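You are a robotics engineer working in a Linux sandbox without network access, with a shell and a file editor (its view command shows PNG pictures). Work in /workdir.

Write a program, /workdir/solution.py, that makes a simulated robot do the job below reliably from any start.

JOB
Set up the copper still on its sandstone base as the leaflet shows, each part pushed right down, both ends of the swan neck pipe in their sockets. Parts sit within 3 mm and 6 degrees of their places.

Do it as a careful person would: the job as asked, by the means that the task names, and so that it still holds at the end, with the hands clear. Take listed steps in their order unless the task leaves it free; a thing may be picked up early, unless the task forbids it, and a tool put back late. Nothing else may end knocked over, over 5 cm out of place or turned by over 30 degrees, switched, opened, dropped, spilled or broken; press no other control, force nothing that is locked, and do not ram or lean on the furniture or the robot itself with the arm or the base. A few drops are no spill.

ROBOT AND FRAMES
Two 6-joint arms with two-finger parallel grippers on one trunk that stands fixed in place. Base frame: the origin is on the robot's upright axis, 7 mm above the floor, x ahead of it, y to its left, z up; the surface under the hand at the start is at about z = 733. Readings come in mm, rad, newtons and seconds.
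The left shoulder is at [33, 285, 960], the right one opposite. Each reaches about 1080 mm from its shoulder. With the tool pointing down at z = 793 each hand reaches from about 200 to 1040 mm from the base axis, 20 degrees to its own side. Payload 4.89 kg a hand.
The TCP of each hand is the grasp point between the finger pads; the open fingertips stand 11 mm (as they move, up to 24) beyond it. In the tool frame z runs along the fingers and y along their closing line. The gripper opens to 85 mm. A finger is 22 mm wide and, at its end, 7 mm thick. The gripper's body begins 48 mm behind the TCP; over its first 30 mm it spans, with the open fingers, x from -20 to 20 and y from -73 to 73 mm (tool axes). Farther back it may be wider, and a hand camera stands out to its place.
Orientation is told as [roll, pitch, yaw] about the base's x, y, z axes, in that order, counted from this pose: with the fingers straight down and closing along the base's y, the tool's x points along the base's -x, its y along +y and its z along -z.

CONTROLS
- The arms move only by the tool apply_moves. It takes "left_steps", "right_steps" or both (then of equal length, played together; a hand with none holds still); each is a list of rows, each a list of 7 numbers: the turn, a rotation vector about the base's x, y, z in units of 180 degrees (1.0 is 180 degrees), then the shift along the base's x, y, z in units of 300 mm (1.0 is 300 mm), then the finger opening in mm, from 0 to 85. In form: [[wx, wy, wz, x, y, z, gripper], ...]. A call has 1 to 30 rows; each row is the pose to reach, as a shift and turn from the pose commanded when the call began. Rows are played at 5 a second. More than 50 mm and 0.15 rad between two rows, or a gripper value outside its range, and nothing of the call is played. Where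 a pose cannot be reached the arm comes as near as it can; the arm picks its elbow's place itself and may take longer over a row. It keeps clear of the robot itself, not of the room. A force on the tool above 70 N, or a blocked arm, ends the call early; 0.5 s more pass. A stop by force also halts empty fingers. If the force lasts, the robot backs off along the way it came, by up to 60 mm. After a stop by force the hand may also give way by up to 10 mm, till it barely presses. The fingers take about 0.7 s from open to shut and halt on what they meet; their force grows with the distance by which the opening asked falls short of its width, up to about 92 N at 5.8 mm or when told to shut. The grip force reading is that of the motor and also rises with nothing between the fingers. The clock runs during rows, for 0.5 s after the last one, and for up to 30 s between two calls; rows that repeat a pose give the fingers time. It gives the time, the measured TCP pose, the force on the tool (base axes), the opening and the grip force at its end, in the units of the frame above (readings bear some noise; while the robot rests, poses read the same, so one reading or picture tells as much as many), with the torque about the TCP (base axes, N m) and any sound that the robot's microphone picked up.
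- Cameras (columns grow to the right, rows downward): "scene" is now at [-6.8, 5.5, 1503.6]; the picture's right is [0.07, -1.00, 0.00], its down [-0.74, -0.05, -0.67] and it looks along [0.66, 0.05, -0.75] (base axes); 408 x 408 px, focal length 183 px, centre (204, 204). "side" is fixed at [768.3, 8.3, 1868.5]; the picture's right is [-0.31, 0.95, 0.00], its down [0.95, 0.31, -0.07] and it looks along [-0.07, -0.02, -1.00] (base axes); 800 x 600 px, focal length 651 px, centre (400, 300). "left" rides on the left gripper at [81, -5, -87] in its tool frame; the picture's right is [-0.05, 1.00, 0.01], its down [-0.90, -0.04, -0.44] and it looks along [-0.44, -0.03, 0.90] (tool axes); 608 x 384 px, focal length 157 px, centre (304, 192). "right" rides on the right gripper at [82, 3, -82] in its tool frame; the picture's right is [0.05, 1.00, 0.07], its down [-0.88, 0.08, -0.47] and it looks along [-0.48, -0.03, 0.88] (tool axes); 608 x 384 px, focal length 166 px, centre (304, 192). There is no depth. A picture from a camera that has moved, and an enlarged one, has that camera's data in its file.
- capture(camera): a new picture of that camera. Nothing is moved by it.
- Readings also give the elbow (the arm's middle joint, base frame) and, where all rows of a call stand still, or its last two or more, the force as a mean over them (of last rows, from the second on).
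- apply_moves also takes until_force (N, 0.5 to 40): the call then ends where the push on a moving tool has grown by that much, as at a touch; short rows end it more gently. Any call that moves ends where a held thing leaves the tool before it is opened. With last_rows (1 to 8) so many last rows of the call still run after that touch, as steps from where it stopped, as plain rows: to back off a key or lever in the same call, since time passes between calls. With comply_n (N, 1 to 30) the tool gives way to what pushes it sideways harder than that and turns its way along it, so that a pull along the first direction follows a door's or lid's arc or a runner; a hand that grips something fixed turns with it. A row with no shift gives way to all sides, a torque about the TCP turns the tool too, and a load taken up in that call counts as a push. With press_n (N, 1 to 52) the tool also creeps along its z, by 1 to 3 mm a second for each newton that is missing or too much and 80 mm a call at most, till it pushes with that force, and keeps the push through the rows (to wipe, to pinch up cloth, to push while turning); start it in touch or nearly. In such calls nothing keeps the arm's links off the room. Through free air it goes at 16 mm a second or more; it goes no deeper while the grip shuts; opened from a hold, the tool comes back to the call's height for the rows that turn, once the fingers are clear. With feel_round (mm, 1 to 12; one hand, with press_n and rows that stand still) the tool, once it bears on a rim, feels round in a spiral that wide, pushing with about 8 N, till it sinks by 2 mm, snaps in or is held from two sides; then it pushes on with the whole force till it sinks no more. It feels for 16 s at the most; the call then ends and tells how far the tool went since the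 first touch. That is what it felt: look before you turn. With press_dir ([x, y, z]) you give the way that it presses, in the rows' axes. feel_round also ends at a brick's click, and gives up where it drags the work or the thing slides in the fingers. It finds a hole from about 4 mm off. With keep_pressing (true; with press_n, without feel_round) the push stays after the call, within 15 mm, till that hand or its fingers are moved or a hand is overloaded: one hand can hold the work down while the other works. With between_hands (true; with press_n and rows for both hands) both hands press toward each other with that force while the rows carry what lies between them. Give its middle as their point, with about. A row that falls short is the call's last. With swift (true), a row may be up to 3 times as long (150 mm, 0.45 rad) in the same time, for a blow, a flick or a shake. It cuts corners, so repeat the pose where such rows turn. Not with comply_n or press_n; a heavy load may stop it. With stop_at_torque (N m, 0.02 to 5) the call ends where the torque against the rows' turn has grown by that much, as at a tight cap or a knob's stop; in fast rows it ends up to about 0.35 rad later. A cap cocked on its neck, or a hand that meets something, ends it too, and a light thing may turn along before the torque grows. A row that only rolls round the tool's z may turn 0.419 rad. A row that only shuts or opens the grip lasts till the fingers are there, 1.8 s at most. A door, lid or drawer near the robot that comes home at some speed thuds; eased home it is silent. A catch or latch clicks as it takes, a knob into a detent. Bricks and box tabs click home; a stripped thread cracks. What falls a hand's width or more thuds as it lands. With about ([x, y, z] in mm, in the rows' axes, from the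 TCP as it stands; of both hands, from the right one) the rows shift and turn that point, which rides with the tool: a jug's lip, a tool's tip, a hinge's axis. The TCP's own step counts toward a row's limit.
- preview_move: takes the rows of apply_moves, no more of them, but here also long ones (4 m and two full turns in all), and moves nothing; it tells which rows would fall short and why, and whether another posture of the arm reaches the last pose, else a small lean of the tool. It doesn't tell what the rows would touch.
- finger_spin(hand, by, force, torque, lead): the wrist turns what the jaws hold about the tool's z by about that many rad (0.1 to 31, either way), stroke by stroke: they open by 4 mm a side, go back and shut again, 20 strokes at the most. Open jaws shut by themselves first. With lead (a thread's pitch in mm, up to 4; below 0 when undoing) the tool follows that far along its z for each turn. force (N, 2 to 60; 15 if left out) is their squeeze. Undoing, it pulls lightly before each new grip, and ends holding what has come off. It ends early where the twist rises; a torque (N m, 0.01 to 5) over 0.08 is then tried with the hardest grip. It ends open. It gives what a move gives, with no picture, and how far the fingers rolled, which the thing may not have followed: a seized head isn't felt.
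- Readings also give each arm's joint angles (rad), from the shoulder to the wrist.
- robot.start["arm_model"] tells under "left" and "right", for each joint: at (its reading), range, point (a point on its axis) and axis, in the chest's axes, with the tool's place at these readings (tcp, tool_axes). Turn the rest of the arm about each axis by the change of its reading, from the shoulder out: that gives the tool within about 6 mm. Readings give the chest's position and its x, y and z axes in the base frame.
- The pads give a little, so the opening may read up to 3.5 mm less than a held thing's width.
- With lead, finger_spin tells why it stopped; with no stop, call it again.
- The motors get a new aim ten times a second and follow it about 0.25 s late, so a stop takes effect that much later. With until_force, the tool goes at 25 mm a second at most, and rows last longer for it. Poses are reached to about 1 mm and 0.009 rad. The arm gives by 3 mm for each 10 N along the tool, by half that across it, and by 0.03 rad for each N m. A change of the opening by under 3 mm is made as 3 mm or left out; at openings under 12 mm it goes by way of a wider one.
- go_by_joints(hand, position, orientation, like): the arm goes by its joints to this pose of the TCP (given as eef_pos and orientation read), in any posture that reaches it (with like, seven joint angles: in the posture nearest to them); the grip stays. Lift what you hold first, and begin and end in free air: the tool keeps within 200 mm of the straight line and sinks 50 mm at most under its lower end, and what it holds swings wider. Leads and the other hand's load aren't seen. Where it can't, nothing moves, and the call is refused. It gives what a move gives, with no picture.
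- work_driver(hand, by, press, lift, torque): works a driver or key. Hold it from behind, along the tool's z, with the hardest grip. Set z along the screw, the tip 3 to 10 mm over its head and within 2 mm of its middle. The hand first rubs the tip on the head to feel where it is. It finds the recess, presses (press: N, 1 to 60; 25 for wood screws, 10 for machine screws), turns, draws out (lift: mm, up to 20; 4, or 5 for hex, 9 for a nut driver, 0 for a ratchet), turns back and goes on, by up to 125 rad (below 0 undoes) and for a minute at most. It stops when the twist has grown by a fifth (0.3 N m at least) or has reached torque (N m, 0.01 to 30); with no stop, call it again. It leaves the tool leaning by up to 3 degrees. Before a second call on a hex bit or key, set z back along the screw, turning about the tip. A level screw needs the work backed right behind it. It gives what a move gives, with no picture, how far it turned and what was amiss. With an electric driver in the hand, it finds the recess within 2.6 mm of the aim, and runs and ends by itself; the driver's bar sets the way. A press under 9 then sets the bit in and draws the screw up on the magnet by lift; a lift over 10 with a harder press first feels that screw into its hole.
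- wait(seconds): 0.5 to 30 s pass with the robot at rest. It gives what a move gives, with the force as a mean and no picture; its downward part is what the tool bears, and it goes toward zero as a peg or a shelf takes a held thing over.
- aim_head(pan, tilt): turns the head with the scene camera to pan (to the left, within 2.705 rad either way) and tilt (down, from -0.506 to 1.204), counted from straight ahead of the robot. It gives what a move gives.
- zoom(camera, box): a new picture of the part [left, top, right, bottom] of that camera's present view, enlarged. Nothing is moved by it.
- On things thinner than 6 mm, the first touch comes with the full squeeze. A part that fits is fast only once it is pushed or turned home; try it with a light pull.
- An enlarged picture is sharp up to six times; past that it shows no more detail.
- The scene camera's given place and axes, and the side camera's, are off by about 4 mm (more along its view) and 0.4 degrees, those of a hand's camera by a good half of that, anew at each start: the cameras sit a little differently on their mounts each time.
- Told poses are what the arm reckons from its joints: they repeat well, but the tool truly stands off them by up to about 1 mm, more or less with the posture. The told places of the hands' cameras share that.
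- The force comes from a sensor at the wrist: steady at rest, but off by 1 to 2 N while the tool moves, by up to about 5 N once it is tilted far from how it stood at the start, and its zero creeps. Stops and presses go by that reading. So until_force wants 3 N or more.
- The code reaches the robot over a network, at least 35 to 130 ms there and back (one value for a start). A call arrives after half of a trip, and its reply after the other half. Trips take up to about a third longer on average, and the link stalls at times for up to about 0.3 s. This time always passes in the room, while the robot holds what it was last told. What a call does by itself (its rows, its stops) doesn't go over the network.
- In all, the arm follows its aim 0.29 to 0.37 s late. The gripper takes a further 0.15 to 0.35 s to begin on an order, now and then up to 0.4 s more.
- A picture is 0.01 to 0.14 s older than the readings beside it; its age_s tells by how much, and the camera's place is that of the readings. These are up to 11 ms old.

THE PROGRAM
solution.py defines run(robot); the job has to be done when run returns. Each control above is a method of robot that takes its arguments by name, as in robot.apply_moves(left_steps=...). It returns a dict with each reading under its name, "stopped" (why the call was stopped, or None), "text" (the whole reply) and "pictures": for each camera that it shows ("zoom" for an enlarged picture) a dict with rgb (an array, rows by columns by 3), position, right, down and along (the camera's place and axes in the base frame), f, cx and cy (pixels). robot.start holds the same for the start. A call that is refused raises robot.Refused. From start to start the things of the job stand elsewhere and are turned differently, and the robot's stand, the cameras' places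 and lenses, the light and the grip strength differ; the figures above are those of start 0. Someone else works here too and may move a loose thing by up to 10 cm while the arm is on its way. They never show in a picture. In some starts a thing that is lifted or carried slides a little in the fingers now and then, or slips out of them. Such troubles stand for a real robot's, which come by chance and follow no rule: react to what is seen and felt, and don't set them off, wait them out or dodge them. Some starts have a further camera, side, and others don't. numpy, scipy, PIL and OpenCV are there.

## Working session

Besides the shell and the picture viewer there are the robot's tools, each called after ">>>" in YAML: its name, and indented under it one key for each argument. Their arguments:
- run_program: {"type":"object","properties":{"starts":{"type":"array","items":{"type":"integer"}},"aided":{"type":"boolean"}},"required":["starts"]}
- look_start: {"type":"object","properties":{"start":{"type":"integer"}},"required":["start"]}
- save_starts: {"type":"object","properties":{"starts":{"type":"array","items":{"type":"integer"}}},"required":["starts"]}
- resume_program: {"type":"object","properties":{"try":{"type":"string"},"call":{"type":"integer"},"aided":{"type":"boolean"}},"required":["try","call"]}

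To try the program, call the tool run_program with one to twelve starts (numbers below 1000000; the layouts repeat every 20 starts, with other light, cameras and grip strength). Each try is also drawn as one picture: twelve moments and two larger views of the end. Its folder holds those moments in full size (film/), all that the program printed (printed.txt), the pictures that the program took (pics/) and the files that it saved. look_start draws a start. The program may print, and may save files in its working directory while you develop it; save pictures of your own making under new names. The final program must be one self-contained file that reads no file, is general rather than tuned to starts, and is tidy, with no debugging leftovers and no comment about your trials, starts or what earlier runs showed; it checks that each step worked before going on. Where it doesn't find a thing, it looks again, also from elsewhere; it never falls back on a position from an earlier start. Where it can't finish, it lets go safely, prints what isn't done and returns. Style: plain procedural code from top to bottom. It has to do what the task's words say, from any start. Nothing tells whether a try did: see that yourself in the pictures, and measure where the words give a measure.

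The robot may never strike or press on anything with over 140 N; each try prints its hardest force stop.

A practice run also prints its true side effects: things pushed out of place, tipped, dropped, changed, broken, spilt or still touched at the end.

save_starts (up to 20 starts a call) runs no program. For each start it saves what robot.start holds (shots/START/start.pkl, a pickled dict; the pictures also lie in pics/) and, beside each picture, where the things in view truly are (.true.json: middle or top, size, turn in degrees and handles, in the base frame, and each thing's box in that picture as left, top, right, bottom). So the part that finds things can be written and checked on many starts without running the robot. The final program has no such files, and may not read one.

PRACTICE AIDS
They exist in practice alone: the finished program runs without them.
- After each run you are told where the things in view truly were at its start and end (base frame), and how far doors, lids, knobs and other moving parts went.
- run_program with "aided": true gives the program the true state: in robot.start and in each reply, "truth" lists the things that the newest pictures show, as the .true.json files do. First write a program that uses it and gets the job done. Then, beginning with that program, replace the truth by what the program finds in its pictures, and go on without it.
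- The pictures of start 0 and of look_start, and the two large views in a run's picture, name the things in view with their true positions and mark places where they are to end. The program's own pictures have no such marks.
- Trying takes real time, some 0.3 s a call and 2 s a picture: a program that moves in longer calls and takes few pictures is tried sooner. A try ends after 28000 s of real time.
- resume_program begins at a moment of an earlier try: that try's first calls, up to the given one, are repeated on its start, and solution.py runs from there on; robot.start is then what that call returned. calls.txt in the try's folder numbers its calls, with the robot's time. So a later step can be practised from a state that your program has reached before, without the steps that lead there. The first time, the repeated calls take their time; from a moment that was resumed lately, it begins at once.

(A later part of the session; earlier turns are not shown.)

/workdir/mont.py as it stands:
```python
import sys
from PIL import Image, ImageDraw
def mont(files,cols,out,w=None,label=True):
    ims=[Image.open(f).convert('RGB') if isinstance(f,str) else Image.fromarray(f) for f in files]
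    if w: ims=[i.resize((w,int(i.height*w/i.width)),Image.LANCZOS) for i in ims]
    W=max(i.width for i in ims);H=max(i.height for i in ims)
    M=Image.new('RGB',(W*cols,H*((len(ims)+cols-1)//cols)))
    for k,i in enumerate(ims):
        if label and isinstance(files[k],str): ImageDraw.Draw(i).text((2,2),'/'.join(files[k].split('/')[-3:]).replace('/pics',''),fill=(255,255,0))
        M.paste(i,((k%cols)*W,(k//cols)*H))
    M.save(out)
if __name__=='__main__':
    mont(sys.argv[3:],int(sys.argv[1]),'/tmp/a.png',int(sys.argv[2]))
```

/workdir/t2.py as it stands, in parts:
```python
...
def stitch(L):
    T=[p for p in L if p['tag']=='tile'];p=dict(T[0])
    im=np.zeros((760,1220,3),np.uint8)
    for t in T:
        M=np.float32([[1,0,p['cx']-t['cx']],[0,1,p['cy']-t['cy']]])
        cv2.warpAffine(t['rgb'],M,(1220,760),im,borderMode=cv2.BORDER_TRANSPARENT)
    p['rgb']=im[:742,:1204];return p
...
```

```bash
cd /workdir && cat lib0.py ex2.py ex3.py dev.py
```

```text
import numpy as np, time, json, pickle
from PIL import Image
from scipy.spatial.transform import Rotation as Rot
DOWN=np.diag([-1.,1,-1])
S={}
LOG=[]
def Rz(a): return Rot.from_rotvec([0,0,a]).as_matrix()
def Ry(a): return Rot.from_rotvec([0,a,0]).as_matrix()
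def Rx(a): return Rot.from_rotvec([a,0,0]).as_matrix()
def pose(h):
    r=S['r']; return np.array(r[h+'_eef_pos']),Rot.from_euler('xyz',r[h+'_orientation']).as_matrix()@DOWN
def proj(p,X):
    d=np.array(X)-np.array(p['position'])
    z=d@np.array(p['along'])
    return np.stack([p['cx']+p['f']*(d@np.array(p['right']))/z, p['cy']+p['f']*(d@np.array(p['down']))/z],-1)
def init(robot):
    S['robot']=robot;S['r']=robot.start;S['g']={'left':85,'right':85};S['cam']={}
    for h in('left','right'):
        p=robot.start['pictures'].get(h) or robot.capture(camera=h)['pictures'][h];P,R=pose(h)
        S['cam'][h]=dict(position=R.T@(p['position']-P),right=R.T@p['right'],down=R.T@p['down'],along=R.T@p['along'],f=p['f'],cx=p['cx'],cy=p['cy'])
def cam(h):
    c=dict(S['cam'][h]);P,R=pose(h)
    for k in('right','down','along'): c[k]=R@c[k]
    c['position']=P+R@c['position'];return c
def move(h,p=None,R=None,g=None,step=45,hold=0,say=True,**kw):
    P0,R0=pose(h)
    p=P0 if p is None else np.array(p,float);R=R0 if R is None else R
    if g is not None:S['g'][h]=g
    w=Rot.from_matrix(R@R0.T).as_rotvec();d=p-P0
    n=int(max(1,np.ceil(np.linalg.norm(d)/step),np.ceil(np.linalg.norm(w)/0.14)))
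    rows=[[*(w*k/n/np.pi),*(d*k/n/300),S['g'][h]] for k in range(1,n+1)]
    rows+=[rows[-1]]*hold
    r=S['robot'].apply_moves(**{h+'_steps':[[float(x) for x in q] for q in rows[:30]]},**kw);S['r']=r
    P1,R1=pose(h)
    if say: print('move',h,r['time_s'],p.round(1),'err',(P1-p).round(1),Rot.from_matrix(R1@R.T).as_rotvec().round(3),'F',r[h+'_force'],'w',r[h+'_width'],r[h+'_gripper_force'],r['stopped'])
    return r
def zoom(h,X,rad,tag=''):
    c=cam(h);u,v=proj(c,X);z=(np.array(X)-c['position'])@c['along']
    b=max(32,c['f']*rad/z);a=b*608/384
    box=[int(max(0,u-a)),int(max(0,v-b)),int(min(608,u+a)),int(min(384,v+b))]
    p=S['robot'].zoom(camera=h,box=box)['pictures']['zoom']
    LOG.append(dict(p,tag=tag,hand=h,poses={k:pose(k) for k in('left','right')},widths={k:S['r'][k+'_width'] for k in('left','right')}))
    return p
def save(): pickle.dump(LOG,open('log.pkl','wb'))
def short(t): return t['name'].split()[-1] if 'drum' not in t['name'] else t['name'].split()[1]
def run(robot):
    init(robot);t0=time.time()
    T={short(t):t for t in robot.start['truth']}
    move('left',[500,430,1150],DOWN,say=False);move('right',[500,-430,1150],DOWN,say=False)
    robot.aim_head(pan=0,tilt=0.85)
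    r=robot.capture(camera='scene');LOG.append(dict(r['pictures']['scene'],tag='whole'))
    T.update({short(t):t for t in r['truth']})
    for v in (140,215):
        for u in (70,159,248):
            r=robot.zoom(camera='scene',box=[u,v,u+91,v+91]);LOG.append(dict(r['pictures']['zoom'],tag='tile'))
            T.update({short(t):t for t in r['truth']})
    json.dump(T,open('truth.json','w'))
    z0=T['base']['foot_top_z'][0];c=np.array(T['base']['centre']);c[2]=z0+20
    for h,sg in(('left',1),('right',-1)):
        for yaw,tilt in((0,0),(80,0),(-80,0),(0,-25)):
            R=Rz(np.radians(yaw-sg*30))@Ry(np.radians(tilt))@DOWN
            d=R@np.array([-0.15,0,1]);d/=np.linalg.norm(d)
            move(h,c-270*d-R@S['cam'][h]['position'],R,say=False)
            zoom(h,c,165,"base")
        move(h,[500,sg*430,1150],DOWN,say=False)
    save();print(time.time()-t0)
def short(t): return t['name'].split()[-1] if 'drum' not in t['name'] else t['name'].split()[1]
def fine(h,p,R,**kw):
    move(h,p,R,**kw);move(h,p,R,say=kw.get('say',True))
def extra(r):
    return {k:v for k,v in r.items() if k not in('text','truth','pictures','stopped','time_s') and not k.startswith(('left_','right_','chest','head')) and 'allow' not in k}
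def run(robot):
    init(robot);t0=time.time()
    T={short(t):t for t in robot.start['truth']}
    move('left',[500,430,1150],DOWN,say=False);move('right',[500,-430,1150],DOWN,say=False)
    T.update({short(t):t for t in robot.capture(camera='scene')['truth']})
    json.dump(T,open('truth.json','w'))
    z0=T['base']['foot_top_z'][0];B=np.array(T['base']['centre']);B[2]=z0;s=T['base']['size'][0]/270;by=np.radians(T['base']['yaw'])
    if by>np.pi/2:by-=2*np.pi
    plan=[('burner',11,22,[-70,0,18]),('stove',30,19.5,[-70,0,18]),('pot',55,20.5,[-70,0,68]),('column',13,20.5,[-70,0,133.5]),('dome',8,19.5,[-70,0,164.5]),
      ('flask',14,21.5,[75,0,18]),('bracket',4,24,[75,48,88]),('cooler',45,20,[75,0,86]),('pipe',81,24,[2.5,0,147])]
    last=None
    for n,tip,ext,seat in plan:
        T.update({short(t):t for t in robot.capture(camera='scene')['truth']})
        t=T[n];c=np.array(t['centre']);c[2]=z0;gz=tip*s+ext;ya=0;yb=by+np.pi/2
        h='left' if c[1]>0 else 'right'
        if last and last!=h:move(last,[500,430 if last=='left' else -430,1150],DOWN,say=False)
        last=h
        if n=='pipe':ya=np.radians(t['yaw'])+np.pi;yb=by+np.pi
        if n=='bracket':
            a=np.radians(t['yaw']);c=c+Rz(a)@[0,32*s,0];ya=(a+np.pi/2+np.pi)%(2*np.pi)-np.pi
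        print('=====',n,h)
        R=Rz(ya)@DOWN;up=np.array([0,0,1.]);H=z0+380
        move(h,[c[0],c[1],H],DOWN,85,say=False)
        move(h,[c[0],c[1],H],R,85,say=False)
        move(h,c+up*(gz+80),R,say=False)
        zoom(h,c+up*(gz-15),70,n+'_above')
        fine(h,c+up*gz,R,step=20)
        zoom(h,c+up*(gz-15),60,n+'_at')
        move(h,g=0)
        zoom(h,c+up*(gz-15),60,n+'_shut')
        move(h,c+up*(gz+70),R,step=15,say=False)
        move(h,[c[0],c[1],H],R,say=False)
        g=B+Rz(by)@np.array(seat)*s;R=Rz(yb)@DOWN
        move(h,[g[0],g[1],H],Rz((ya+yb)/2)@DOWN,say=False)
        move(h,[g[0],g[1],H],R,say=False)
        move(h,g+up*(gz+70),R,say=False)
        zoom(h,g+up*(gz+35),75,n+'_over')
        d=36 if n=='bracket' else 18
        fine(h,g+up*(gz+d),R,step=15)
        zoom(h,g+up*(gz-5),70,n+'_near')
        r=move(h,g+up*(gz-8),R,step=3,until_force=6);print(extra(r),'above seat',(pose(h)[0][2]-gz-g[2]).round(1))
        for k in range(4):
            r=move(h,pose(h)[0]-up*3,hold=2);print(extra(r),'above seat',(pose(h)[0][2]-gz-g[2]).round(1),r[h+'_moment'])
        r=move(h,pose(h)[0]+up*r[h+'_force'][2]*0.3,hold=2);print(extra(r),'above seat',(pose(h)[0][2]-gz-g[2]).round(1))
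        move(h,g=min(85,r[h+'_width']+20))
        move(h,g+up*(gz+80),R,say=False)
        zoom(h,g+up*(gz-15),70,n+'_done')
        move(h,[g[0],g[1],H],R,say=False)
    for b in([150,150,260,260],):robot.zoom(camera='scene',box=b)
    save();print(time.time()-t0)
import pickle,glob,json,sys,time
import numpy as np,cv2
from mont import mont
def load_src(g,names=None):
    for f in sorted(glob.glob('/workdir/src/*.py')):
        if names is None or f.split('/')[-1][0] in names: exec(compile(open(f).read(),f,'exec'),g)
load_src(globals())
def view_of(p):
    v=make_view(p);v['tag']=p.get('tag')
    if 'hand' in p:
        T=np.eye(4);T[:3,3],T[:3,:3]=p['poses'][p['hand']];v['tool']=T;v['hand']=p['hand'];v['width']=p['widths'][p['hand']]
    return v
def draw(view,items,k=1,gamma=0.7,n=900):
    im=(255*(view['rgb']/255.)**gamma).astype(np.uint8)
    im=cv2.resize(im,None,fx=k,fy=k,interpolation=cv2.INTER_CUBIC)
    for shape,pose,s in items:
        _,px,_=outline_in_view(view,shape,pose,s,n)
        for q in (px+0.5)*k-0.5: im[int(round(q[1])),int(round(q[0]))]=(0,255,0)
    return im
```

```bash
cd /workdir && cat ba.py t5.py t2.py mont.py; grep -n "def fingers" -A25 models_dev.py; grep -n "def true_pose" -A25 models_dev.py
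```

```text
from dev import *
def param_jac(mk,P,free):
    S=mk(P);D=[]
    for k in free:
        Q=dict(P);Q[k]+=0.01;E=mk(Q)['ends']
        assert E.shape==S['ends'].shape,k
        D.append((E-S['ends'])/0.01)
    return S,np.array(D).reshape(len(free),*S['ends'].shape)
def on_edges(S,X):
    A=S['ends'][:,0];R=S['ends'][:,1]-A
    t=np.clip((X@R.T-(A*R).sum(1))/(R*R).sum(1),0,1)
    d=(X*X).sum(1)[:,None]-2*X@A.T+(A*A).sum(1)-2*t*(X@R.T-(A*R).sum(1))+t*t*(R*R).sum(1)
    i=d.argmin(1);return i,t[np.arange(len(X)),i]
def ba(mk,P,free,objs,reaches,sig_view=0.4,sig_cam=(3,0.005),sig_obj=(9,9,9,1e-3,1e-3,.1,.03),count=400,verbose=True):
    """objs: list of dict(pose,s,views); view has tool,mount(key into cams),off"""
    cams={}
    for o in objs:
        for v in o['views']:
            cams.setdefault(v['key'],dict(M=np.linalg.inv(v['tool'])@v['pose'],acc=np.zeros(6)));v.setdefault('off',np.zeros(6))
        o['acc']=np.zeros(7)
    n=len(free);sig=[3.]*n
    for o in objs:o['i']=n;n+=7;sig+=list(o.get('sig',sig_obj))
    for c in cams.values():c['i']=n;n+=6;sig+=[sig_cam[0]]*3+[sig_cam[1]]*3
    for o in objs:
        for v in o['views']:v['i']=n;n+=6;sig+=[sig_view]*3+[sig_view/500]*3
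    sig=np.array(sig);acc=np.zeros(n)
    for reach in reaches:
        S,D=param_jac(mk,P,free)
        H=np.diag(1/sig**2);b=-acc/sig**2;rs=[]
        for o in objs:
            for v in o['views']:
                c=cams[v['key']];v['pose']=nudge(v['tool'],v['off'])@c['M']
                X,G,r,w=edge_equations(v,S,o['pose'],o['s'],reach,count)
                if not len(X):continue
                Xl=apply(np.linalg.inv(o['pose']),X);Gl=G@o['pose'][:3,:3]
                i,t=on_edges(S,Xl/o['s'])
                Jp=np.einsum('pnk,nk->np',D[:,i,0]*(1-t)[:,None]+D[:,i,1]*t[:,None],Gl)*o['s']
                Xc=apply(np.linalg.inv(v['pose']),X);Gc=G@v['pose'][:3,:3]
                Xt=apply(np.linalg.inv(v['tool']),X);Gt=G@v['tool'][:3,:3]
                J=np.c_[Jp,Gl,np.cross(Xl,Gl),(Xl*Gl).sum(1),-Gc,-np.cross(Xc,Gc),-Gt,-np.cross(Xt,Gt)]
                idx=np.r_[0:len(free),o['i']:o['i']+7,c['i']:c['i']+6,v['i']:v['i']+6]
                ww=w/2
                H[np.ix_(idx,idx)]+=J.T@(J*ww[:,None]);b[idx]+=J.T@(ww*r);rs.append(np.sqrt((w*r*r).sum()/w.sum()));v['q']=w.mean()
        d=np.linalg.solve(H,b);acc+=d
        for k,x in zip(free,d):P[k]+=x
        for o in objs:
            o['pose']=nudge(o['pose'],d[o['i']:]);o['s']*=1+d[o['i']+6]
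            for v in o['views']:v['off']=v['off']+d[v['i']:v['i']+6]
        for c in cams.values():c['M']=nudge(c['M'],d[c['i']:]);c['acc']=acc[c['i']:c['i']+6]
    for o in objs:
        for v in o['views']:v['pose']=nudge(v['tool'],v['off'])@cams[v['key']]['M']
    if verbose:print('rms',np.mean(rs).round(3),{k:round(float(P[k]),2) for k in free})
    return cams
from models_dev import *
from t2 import stitch
np.set_printoptions(precision=2,suppress=True,linewidth=160)
for d in sorted(glob.glob('runs/005*')+glob.glob('runs/007*')):
    L=pickle.load(open(d+'/log.pkl','rb'));T=json.load(open(d+'/truth.json'));v=view_of(stitch(L));T['holder']=T['pipe']
    s0=T['base']['size'][0]/270;z0=T['base']['foot_top_z'][0];t0=time.time();s=1;out=[];items=[]
    for n in 'base leaflet holder pot cooler dome column burner stove bracket flask'.split():
        yaws=np.radians(np.arange(0,360,6)) if n in('base','holder','bracket') else np.radians(np.arange(60,121,5)) if n=='leaflet' else [0]
        big=n in('base','leaflet')
        m,P,k=find(v,SHAPES[n],[make_pose([700,0,z0],y) for y in yaws],1 if big else s,750,ANY_SIZE if big else STANDING,2 if big else 8)
        if n=='base':s=k
        items.append((SHAPES[n],P,k))
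        if n in T:
            Q=true_pose(n,T[n],s0,z0);e=np.linalg.norm(P[:2,3]-Q[:2,3]);ey=abs(np.degrees(wrap(yaw_of(P)-yaw_of(Q)))) if len(yaws)>20 else 0
        else:e=ey=0
        out.append(f'{n[:3]} {m:.2f}'+(f' BAD {e:.0f} {ey:.0f}' if e>28 or ey>8 else ''))
        v['cover']=np.r_[v['cover'],apply(P,SHAPES[n]['faces']*k)]
    print(d[9:],f'{s/s0:.3f} {time.time()-t0:.1f}s',*out)
from dev import *
def stitch(L):
    T=[p for p in L if p['tag']=='tile'];p=dict(T[0])
    im=np.zeros((760,1220,3),np.uint8)
    for t in T:
        M=np.float32([[1,0,p['cx']-t['cx']],[0,1,p['cy']-t['cy']]])
        cv2.warpAffine(t['rgb'],M,(1220,760),im,borderMode=cv2.BORDER_TRANSPARENT)
    p['rgb']=im[:742,:1204];return p
if __name__=='__main__':
    mont([stitch(pickle.load(open(d+'/log.pkl','rb')))['rgb'] for d in sorted(glob.glob('runs/007*'))],3,'/tmp/a.png',620)
import sys
from PIL import Image, ImageDraw
def mont(files,cols,out,w=None,label=True):
    ims=[Image.open(f).convert('RGB') if isinstance(f,str) else Image.fromarray(f) for f in files]
    if w: ims=[i.resize((w,int(i.height*w/i.width)),Image.LANCZOS) for i in ims]
    W=max(i.width for i in ims);H=max(i.height for i in ims)
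    M=Image.new('RGB',(W*cols,H*((len(ims)+cols-1)//cols)))
    for k,i in enumerate(ims):
        if label and isinstance(files[k],str): ImageDraw.Draw(i).text((2,2),'/'.join(files[k].split('/')[-3:]).replace('/pics',''),fill=(255,255,0))
        M.paste(i,((k%cols)*W,(k//cols)*H))
    M.save(out)
if __name__=='__main__':
    mont(sys.argv[3:],int(sys.argv[1]),'/tmp/a.png',int(sys.argv[2]))
38:def fingers(w):
39-    tip=24.5-13.5*(w/85)**2.4;out=[]
40-    for sg in(1,-1):
41-        out+=[box(0,sg*(w/2+7),12.5,8,-20,tip+1),box(0,sg*(w/2+14),16,16,-45,-17),box(0,sg*(w/4+28),21,w/4+22,-80,-40)]
42-    return np.concatenate(out+[box(0,0,21,30,-80,-47)])
33:def true_pose(n,t,s,z0):
34-    P=make_pose([*t['centre'][:2],z0],np.radians(t['yaw']))
35-    if n=='bracket':P=P@make_pose([0,32*s,0])
36-    if n=='pipe':P=P@make_pose([0,0,14*s])
37-    return P
38-def fingers(w):
39-    tip=24.5-13.5*(w/85)**2.4;out=[]
40-    for sg in(1,-1):
41-        out+=[box(0,sg*(w/2+7),12.5,8,-20,tip+1),box(0,sg*(w/2+14),16,16,-45,-17),box(0,sg*(w/4+28),21,w/4+22,-80,-40)]
42-    return np.concatenate(out+[box(0,0,21,30,-80,-47)])
```

```bash
cd /workdir && ls runs runs/006_start1 runs/006_start1/pics | head -120; cat runs/006_start1/printed.txt | cut -c1-200 | head -60; ls shots/0 shots/0/pics; cat shots/0/pics/000_scene.true.json | head -c 2500
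```

```text
runs:
002_start0
003_start1
004_start0
005_start0
005_start10
005_start2
006_start1
007_start1
007_start24
007_start25
007_start26
007_start27
007_start28
007_start29
007_start32
007_start34
007_start36
007_start37
007_start39
008_start1

runs/006_start1:
calls.txt
film
film.png
log.pkl
pics
printed.txt
solution.py
truth.json

runs/006_start1/pics:
000_left.json
000_left.png
000_right.json
000_right.png
000_scene.json
000_scene.png
000_side.json
000_side.png
003_scene.json
003_scene.png
004_scene.json
004_scene.png
008_zoom.json
008_zoom.png
012_zoom.json
012_zoom.png
014_zoom.json
014_zoom.png
022_zoom.json
022_zoom.png
025_zoom.json
025_zoom.png
036_zoom.json
036_zoom.png
039_scene.json
039_scene.png
045_zoom.json
045_zoom.png
049_zoom.json
049_zoom.png
051_zoom.json
051_zoom.png
058_zoom.json
058_zoom.png
062_zoom.json
062_zoom.png
073_zoom.json
073_zoom.png
075_scene.json
075_scene.png
080_zoom.json
080_zoom.png
083_zoom.json
083_zoom.png
086_zoom.json
086_zoom.png
093_zoom.json
093_zoom.png
097_zoom.json
097_zoom.png
108_zoom.json
108_zoom.png
110_scene.json
110_scene.png
114_zoom.json
114_zoom.png
118_zoom.json
118_zoom.png
120_zoom.json
120_zoom.png
127_zoom.json
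127_zoom.png
130_zoom.json
130_zoom.png
141_zoom.json
141_zoom.png
143_scene.json
143_scene.png
149_zoom.json
149_zoom.png
152_zoom.json
152_zoom.png
154_zoom.json
154_zoom.png
161_zoom.json
161_zoom.png
164_zoom.json
164_zoom.png
175_zoom.json
175_zoom.png
177_scene.json
177_scene.png
182_zoom.json
182_zoom.png
186_zoom.json
186_zoom.png
188_zoom.json
===== burner right
move right 10.0 [ 554.  -371.   776.3] err [-0.6 -0.2 -0.3] [-0.001 -0.002 -0.   ] F [0.0, -0.1, 0.0] w 85.2 0.1 None
move right 10.9 [ 554.  -371.   776.3] err [ 0.5 -0.2 -0.5] [-0.001 -0.002 -0.   ] F [0.1, -0.3, 0.1] w 85.2 0.1 None
move right 12.9 [ 554.5 -371.2  775.8] err [0.  0.  0.1] [0. 0. 0.] F [-0.2, -0.2, -0.1] w 35.1 64.8 None
move right 25.9 [619.1  61.9 811.3] err [ 0.3 -0.7 -0.5] [-0.002  0.007  0.002] F [-0.3, -0.1, -0.6] w 35.1 64.6 None
move right 26.8 [619.1  61.9 811.3] err [-0.1  0.5  0.5] [-0.001 -0.002  0.002] F [-0.2, -0.5, -0.6] w 35.1 64.3 None
move right 29.2 [619.1  61.9 785.3] err [0.5 0.6 9.6] [-0.001 -0.002  0.002] F [-0.1, -0.4, 0.8] w 35.1 65.1 stopped in row 9 (right hand): the force on the tool changed by as much as was asked; the c
{'stopped in row 9 (right hand)': "the force on the tool changed by as much as was asked; the commanded pose now lies on the row's line, as far along as the tool got"} above seat 1.6
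move right 30.6 [619.6  62.5 791.9] err [-0.4  0.2  3. ] [ 0.002 -0.001 -0.008] F [0.0, -0.8, 6.5] w 35.1 64.7 None
{} above seat 1.6 [-0.09, 0.09, 0.02]
move right 31.9 [619.2  62.7 791.9] err [0.5 0.  3. ] [-0.002 -0.    -0.   ] F [-0.5, -0.5, 12.1] w 35.1 64.4 None
{} above seat 1.6 [-0.04, 0.22, -0.02]
move right 33.2 [619.7  62.7 791.9] err [0.1 0.1 3. ] [0. 0. 0.] F [-0.8, -4.7, 18.8] w 35.1 64.6 None
{} above seat 1.6 [0.08, 0.18, 0.03]
move right 34.5 [619.8  62.8 791.9] err [0. 0. 3.] [0.002 0.    0.   ] F [-5.7, -3.0, 25.9] w 35.1 64.8 None
{} above seat 1.6 [0.0, -0.05, 0.02]
move right 35.8 [619.8  62.8 802.7] err [ 0.  -0.1 -7.8] [ 0.    -0.001 -0.   ] F [1.3, 1.6, 7.4] w 35.1 64.6 None
{} above seat 1.6
move right 37.6 [619.8  62.7 794.9] err [-0.1 -0.1  0. ] [-0.     0.001  0.   ] F [0.4, -0.1, -0.1] w 55.2 0.0 None
===== stove left
move left 51.0 [561.  223.  791.7] err [0.  0.4 0.3] [ 0.002 -0.005 -0.007] F [0.1, -0.4, 0.0] w 85.2 0.1 None
move left 51.9 [561.  223.  791.7] err [ 0.1  0.5 -0.3] [-0.009  0.004  0.002] F [0.1, -0.1, 0.1] w 85.2 0.0 None
move left 54.3 [561.1 223.5 791.4] err [ 0.  -0.1  0.1] [0. 0. 0.] F [0.4, 0.1, 0.2] w 55.5 63.6 None
move left 64.0 [619.1  61.9 826.7] err [-0.4  0.7 -0.5] [ 0.004 -0.003 -0.   ] F [0.3, -0.2, -0.7] w 55.5 63.4 None
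move left 64.9 [619.1  61.9 826.7] err [-0.2 -0.2  0. ] [-0.006  0.006 -0.   ] F [-0.2, -0.3, -0.8] w 55.5 63.4 None
move left 67.3 [619.1  61.9 800.7] err [0.6 0.  9.7] [-0.005 -0.001 -0.   ] F [-0.2, 0.2, 1.4] w 55.5 63.0 stopped in row 8 (left hand): the force on the tool changed by as much as was asked; the comm
{'stopped in row 8 (left hand)': "the force on the tool changed by as much as was asked; the commanded pose now lies on the row's line, as far along as the tool got"} above seat 1.7
move left 68.7 [619.7  61.9 807.4] err [0.1 0.  3. ] [ 0.001  0.    -0.   ] F [-2.1, 1.1, 7.6] w 55.5 63.7 None
{} above seat 1.7 [-0.18, -0.02, 0.01]
move left 70.0 [619.8  61.9 807.4] err [0.1 0.  3. ] [-0.001  0.002  0.   ] F [-3.3, 2.2, 13.7] w 55.5 63.8 None
{} above seat 1.7 [-0.24, 0.1, 0.0]
move left 71.3 [619.9  61.9 807.4] err [0.6 0.  2.8] [-0.002 -0.     0.   ] F [-6.1, 2.9, 21.8] w 55.5 63.2 None
{} above seat 1.5 [-0.36, -0.16, -0.06]
move left 72.6 [620.5  61.9 807.2] err [ 0.5 -0.1  3. ] [-0.001 -0.002  0.   ] F [-0.1, -4.4, 23.1] w 55.5 63.5 None
{} above seat 1.5 [0.23, 0.33, -0.04]
move left 73.9 [621.   61.8 817.1] err [-0.1  0.  -6.9] [ 0.002 -0.     0.002] F [2.8, -1.2, 9.6] w 55.5 63.7 None
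{} above seat 1.5
move left 75.8 [620.9  61.8 810.2] err [-0.1  0.2  0. ] [-0.     0.001 -0.   ] F [-0.3, 0.0, 0.0] w 75.6 0.0 None
===== pot left
move left 86.0 [570.  414.  816.2] err [ 0.4  0.1 -0.5] [-0.007  0.004 -0.002] F [0.0, 0.1, 0.6] w 85.2 0.1 None
move left 86.9 [570.  414.  816.2] err [ 0.4 -0.1 -0.2] [ 0.002  0.004 -0.002] F [-0.1, 0.2, 0.4] w 85.2 0.0 None
move left 89.5 [570.4 413.9 816. ] err [-0.8  0.   0.5] [-0.    -0.004  0.   ] F [-0.4, 0.1, 0.1] w 45.9 62.9 None
move left 101.4 [619.1  61.9 898.2] err [ 0.3  0.7 -0.7] [-0.002  0.001  0.006] F [-0.5, -0.3, -1.5] w 45.9 62.9 None
move left 102.3 [619.1  61.9 898.2] err [-0.4 -0.6 -0.1] [-0.002  0.001 -0.003] F [-0.4, -0.1, -1.7] w 45.9 63.4 None
move left 104.7 [619.1  61.9 872.2] err [ 0.4 -0.1  9.3] [ 0.005  0.001 -0.003] F [-0.3, 0.1, 0.3] w 45.9 62.9 stopped in row 8 (left hand): the force on the tool changed by as much as was asked; the 
{'stopped in row 8 (left hand)': "the force on the tool changed by as much as was asked; the commanded pose now lies on the row's line, as far along as the tool got"} above seat 1.3
move left 106.0 [619.5  61.8 878.5] err [0. 0. 3.] [-0.001 -0.    -0.002] F [-1.2, 0.1, 4.3] w 45.9 62.7 None
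{} above seat 1.3 [0.0, -0.06, -0.01]
move left 107.3 [619.5  61.8 878.5] err [ 0.1 -0.1  2.9] [0. 0. 0.] F [-2.6, 1.3, 10.5] w 45.9 63.3 None
{} above seat 1.2 [0.0, 0.02, -0.02]
move left 108.6 [619.6  61.7 878.4] err [0. 0. 3.] [0. 0. 0.] F [-4.0, 2.1, 17.4] w 45.9 62.7 None
{} above seat 1.2 [0.03, 0.1, -0.02]
move left 109.9 [619.6  61.7 878.4] err [0.1 0.  3. ] [0. 0. 0.] F [-5.2, 3.0, 23.9] w 45.9 62.9 None
{} above seat 1.2 [0.04, 0.16, -0.01]
move left 111.2 [619.7  61.7 888.6] err [-0.1 -0.1 -7.1] [0. 0. 0.] F [0.4, 0.7, 8.2] w 45.9 62.8 None
{} above seat 1.3
move left 113.4 [619.6  61.6 881.5] err [0. 0. 0.] [0.001 0.    0.002] F [-0.3, -0.1, -0.3] w 66.3 0.1 None
===== column left
move left 122.7 [780.  122.  776.7] err [-0.4  0.  -0.4] [ 0.002 -0.001  0.   ] F [-0.1, 0.1, 0.1] w 85.2 0.0 None
move left 123.6 [780.  122.  776.7] err [-0.4 -0.2 -0.6] [ 0.002 -0.003  0.   ] F [0.0, -0.3, 0.3] w 85.2 0.0 None
shots/0:
pics
start.pkl

shots/0/pics:
000_left.json
000_left.png
000_left.true.json
000_right.json
000_right.png
000_right.true.json
000_scene.json
000_scene.png
000_scene.true.json
000_side.json
000_side.png
000_side.true.json
{"time_s": 0.0, "things": [{"name": "sandstone still base", "centre": [615.0, 51.0, 791.0], "size": [266.0, 148.0, 116.0], "yaw": 13.0, "tilt": 0, "foot_top_z": [733.0, 849.0], "box": [189, 186, 224, 233]}, {"name": "brass spirit burner", "centre": [683.0, 312.0, 753.0], "size": [37.0, 37.0, 39.0], "yaw": -31.0, "tilt": 0, "foot_top_z": [733.0, 772.0], "box": [156, 194, 163, 201]}, {"name": "iron stove drum", "centre": [677.0, -326.0, 761.0], "size": [59.0, 59.0, 55.0], "yaw": 131.0, "tilt": 0, "foot_top_z": [733.0, 788.0], "box": [268, 196, 282, 210]}, {"name": "copper still pot", "centre": [496.0, 308.0, 769.0], "size": [83.0, 83.0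, 73.0], "yaw": -66.0, "tilt": 0, "foot_top_z": [733.0, 806.0], "box": [143, 213, 160, 231]}, {"name": "brass herb column", "centre": [837.0, 294.0, 753.0], "size": [48.0, 48.0, 39.0], "yaw": 11.0, "tilt": 0, "foot_top_z": [733.0, 772.0], "box": [164, 176, 172, 183]}, {"name": "copper onion dome", "centre": [752.0, -299.0, 762.0], "size": [57.0, 57.0, 57.0], "yaw": -13.0, "tilt": 0, "foot_top_z": [733.0, 790.0], "box": [262, 188, 272, 199]}, {"name": "blue scent flask", "centre": [845.0, 122.0, 763.0], "size": [41.0, 41.0, 59.0], "yaw": 152.0, "tilt": 0, "foot_top_z": [733.0, 792.0], "box": [192, 173, 199, 184]}, {"name": "iron ring bracket", "centre": [670.0, -196.0, 745.0], "size": [53.0, 85.0, 24.0], "yaw": 115.0, "tilt": 0, "foot_top_z": [733.0, 757.0], "box": [243, 200, 256, 212]}, {"name": "copper cooler drum", "centre": [841.0, -130.0, 776.0], "size": [51.0, 51.0, 86.0], "yaw": -4.0, "tilt": 0, "foot_top_z": [733.0, 819.0], "box": [232, 173, 242, 186]}, {"name": "copper swan neck pipe", "centre": [851.0, -318.0, 794.0], "size": [152.0, 16.0, 95.0], "yaw": -82.0, "tilt": 0, "foot_top_z": [747.0, 841.0]}]}
```

```bash
cd /workdir && python3 -c "
from dev import *
L=pickle.load(open('runs/006_start1/log.pkl','rb'))
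ims=[p['rgb'] for p in L if p['tag'].split('_')[1] in ('above','shut','over','near')]
mont(ims,4,'/tmp/a.png',380)
print(len(ims))
"
```

```text
36
```

View /tmp/a.png

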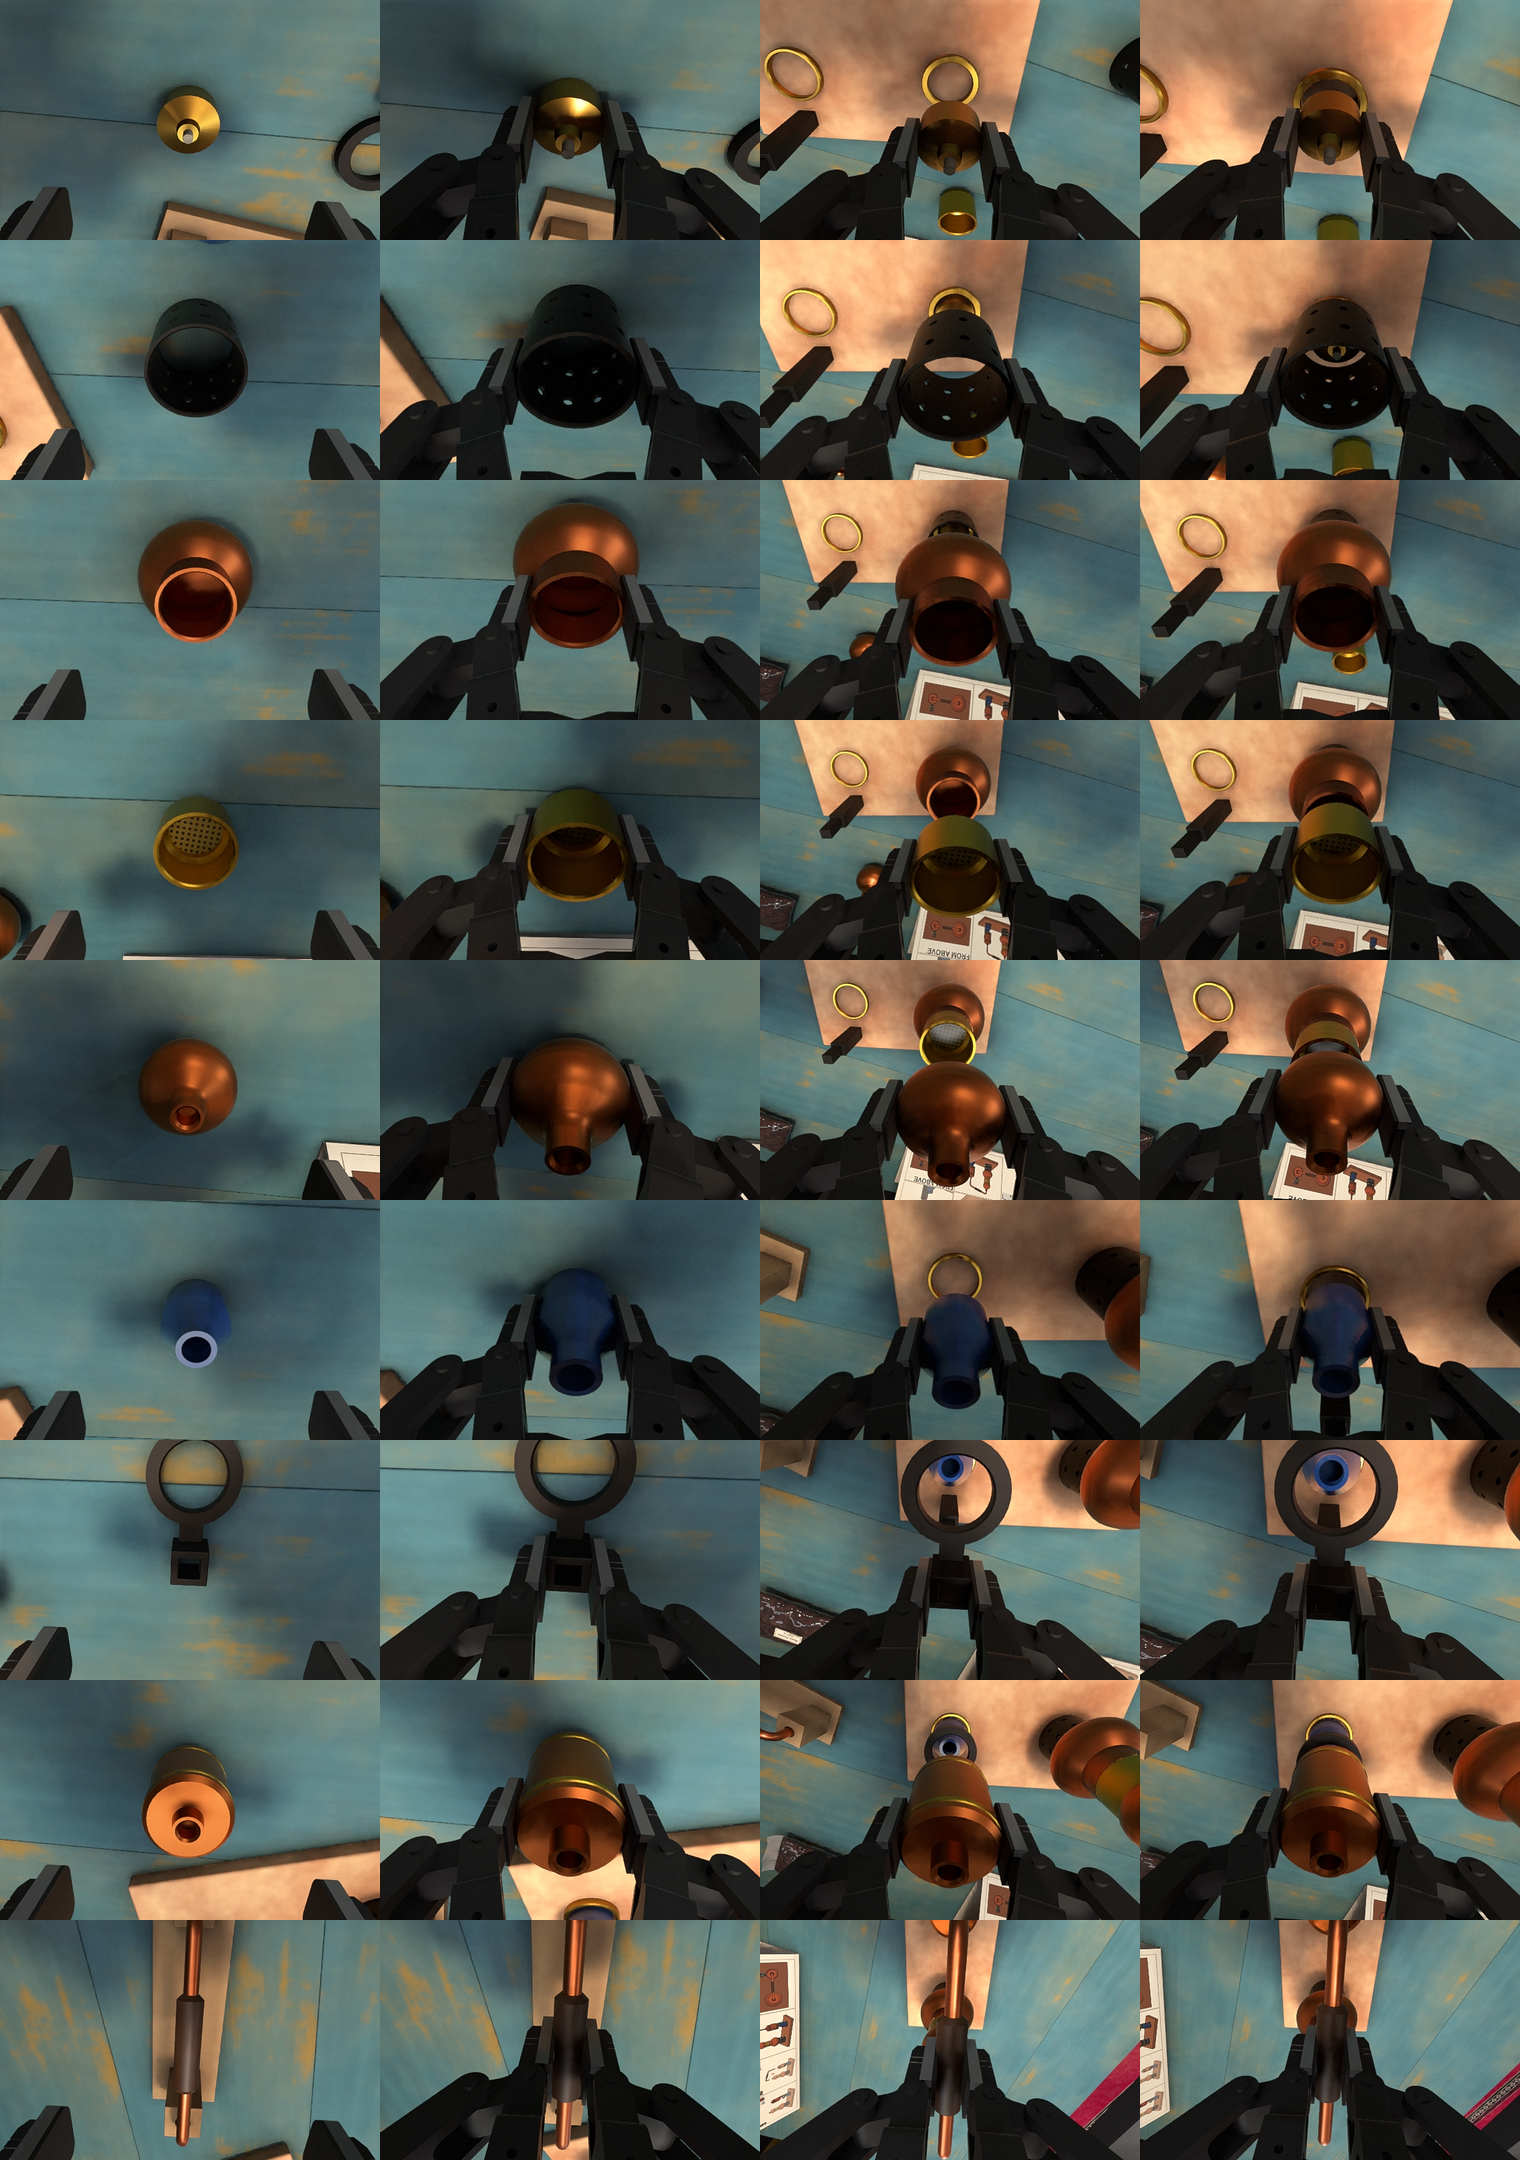

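```bash
cd /workdir && python3 -c "
from dev import *
from t2 import stitch
ims=[stitch(pickle.load(open(d+'/log.pkl','rb')))['rgb'] for d in ['runs/007_start34','runs/007_start26','runs/007_start27','runs/007_start32']]
mont(ims+['shots/3/pics/000_scene.png','shots/0/pics/000_side.png'],2,'/tmp/a.png',700)
import json,glob
names=set()
for f in glob.glob('shots/*/pics/*.true.json'):
    names|={t['name'] for t in json.load(open(f))['things']}
print(names)
"; cat runs/008_start1/printed.txt | cut -c1-250 | head -20
```

```text
{'iron stove drum', 'sandstone still base', 'copper swan neck pipe', 'blue scent flask', 'copper onion dome', 'leaflet', 'brass spirit burner', 'brass herb column', 'bag of rose petals', 'copper still pot', 'iron ring bracket', 'copper cooler drum', 'pipe holder'}
[0.25 0.   0.  ] [0. 0. 0.] read [ 0.9 -0.1 -0.5] [0.002 0.    0.   ]
[0.5 0.  0. ] [0. 0. 0.] read [ 0.9 -0.1 -0.5] [0.002 0.    0.   ]
[0.75 0.   0.  ] [0. 0. 0.] read [ 0.9 -0.1 -0.5] [0.002 0.    0.   ]
[1. 0. 0.] [0. 0. 0.] read [ 0.9 -0.1 -0.5] [0.002 0.    0.   ]
[1.25 0.   0.  ] [0. 0. 0.] read [ 0.9 -0.1 -0.5] [0.002 0.    0.   ]
[1.5 0.  0. ] [0. 0. 0.] read [ 1.9  0.  -0.1] [0.002 0.    0.   ]
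[1.75 0.   0.  ] [0. 0. 0.] read [ 1.9  0.  -0.1] [0.002 0.    0.   ]
[ 1.75 -0.4   0.  ] [0. 0. 0.] read [ 1.9  0.  -0.1] [0.002 0.    0.   ]
[ 1.75 -0.8   0.  ] [0. 0. 0.] read [ 1.9 -1.1 -0.3] [0.002 0.    0.   ]
[ 1.75 -1.2   0.  ] [0. 0. 0.] read [ 1.9 -1.  -0.3] [0.002 0.    0.   ]
[ 1.75 -1.6   0.  ] [0. 0. 0.] read [ 1.9 -2.  -0.4] [0.002 0.    0.   ]
[ 1.75 -2.    0.  ] [0. 0. 0.] read [ 1.9 -2.  -0.3] [0.002 0.    0.   ]
[ 1.75 -2.    0.  ] [0.    0.003 0.   ] read [ 1.9 -2.  -0.3] [0.002 0.    0.   ]
[ 1.75 -2.    0.  ] [0.    0.006 0.   ] read [ 1.8 -2.  -0.2] [ 0.002  0.009 -0.   ]
[ 1.75 -2.    0.  ] [0.    0.009 0.   ] read [ 1.8 -2.  -0.2] [ 0.002  0.009 -0.   ]
[ 1.75 -2.    0.  ] [0.    0.012 0.   ] read [ 1.8 -2.  -0.2] [ 0.002  0.009 -0.   ]
[ 1.75 -2.    0.  ] [0.    0.015 0.   ] read [ 1.8 -2.  -0.1] [0.    0.016 0.   ]
[ 1.75 -2.   20.  ] [0.    0.015 0.   ] read [ 1.9 -2.1 19.6] [0.    0.017 0.   ]
[ 1.75 -2.    0.  ] [0.    0.015 0.   ] read [ 1.9 -2.2  0. ] [0.    0.017 0.   ]
[ 1.75 -2.   20.  ] [0.    0.015 0.   ] read [ 2.1 -2.  19.9] [0.    0.017 0.   ]
```

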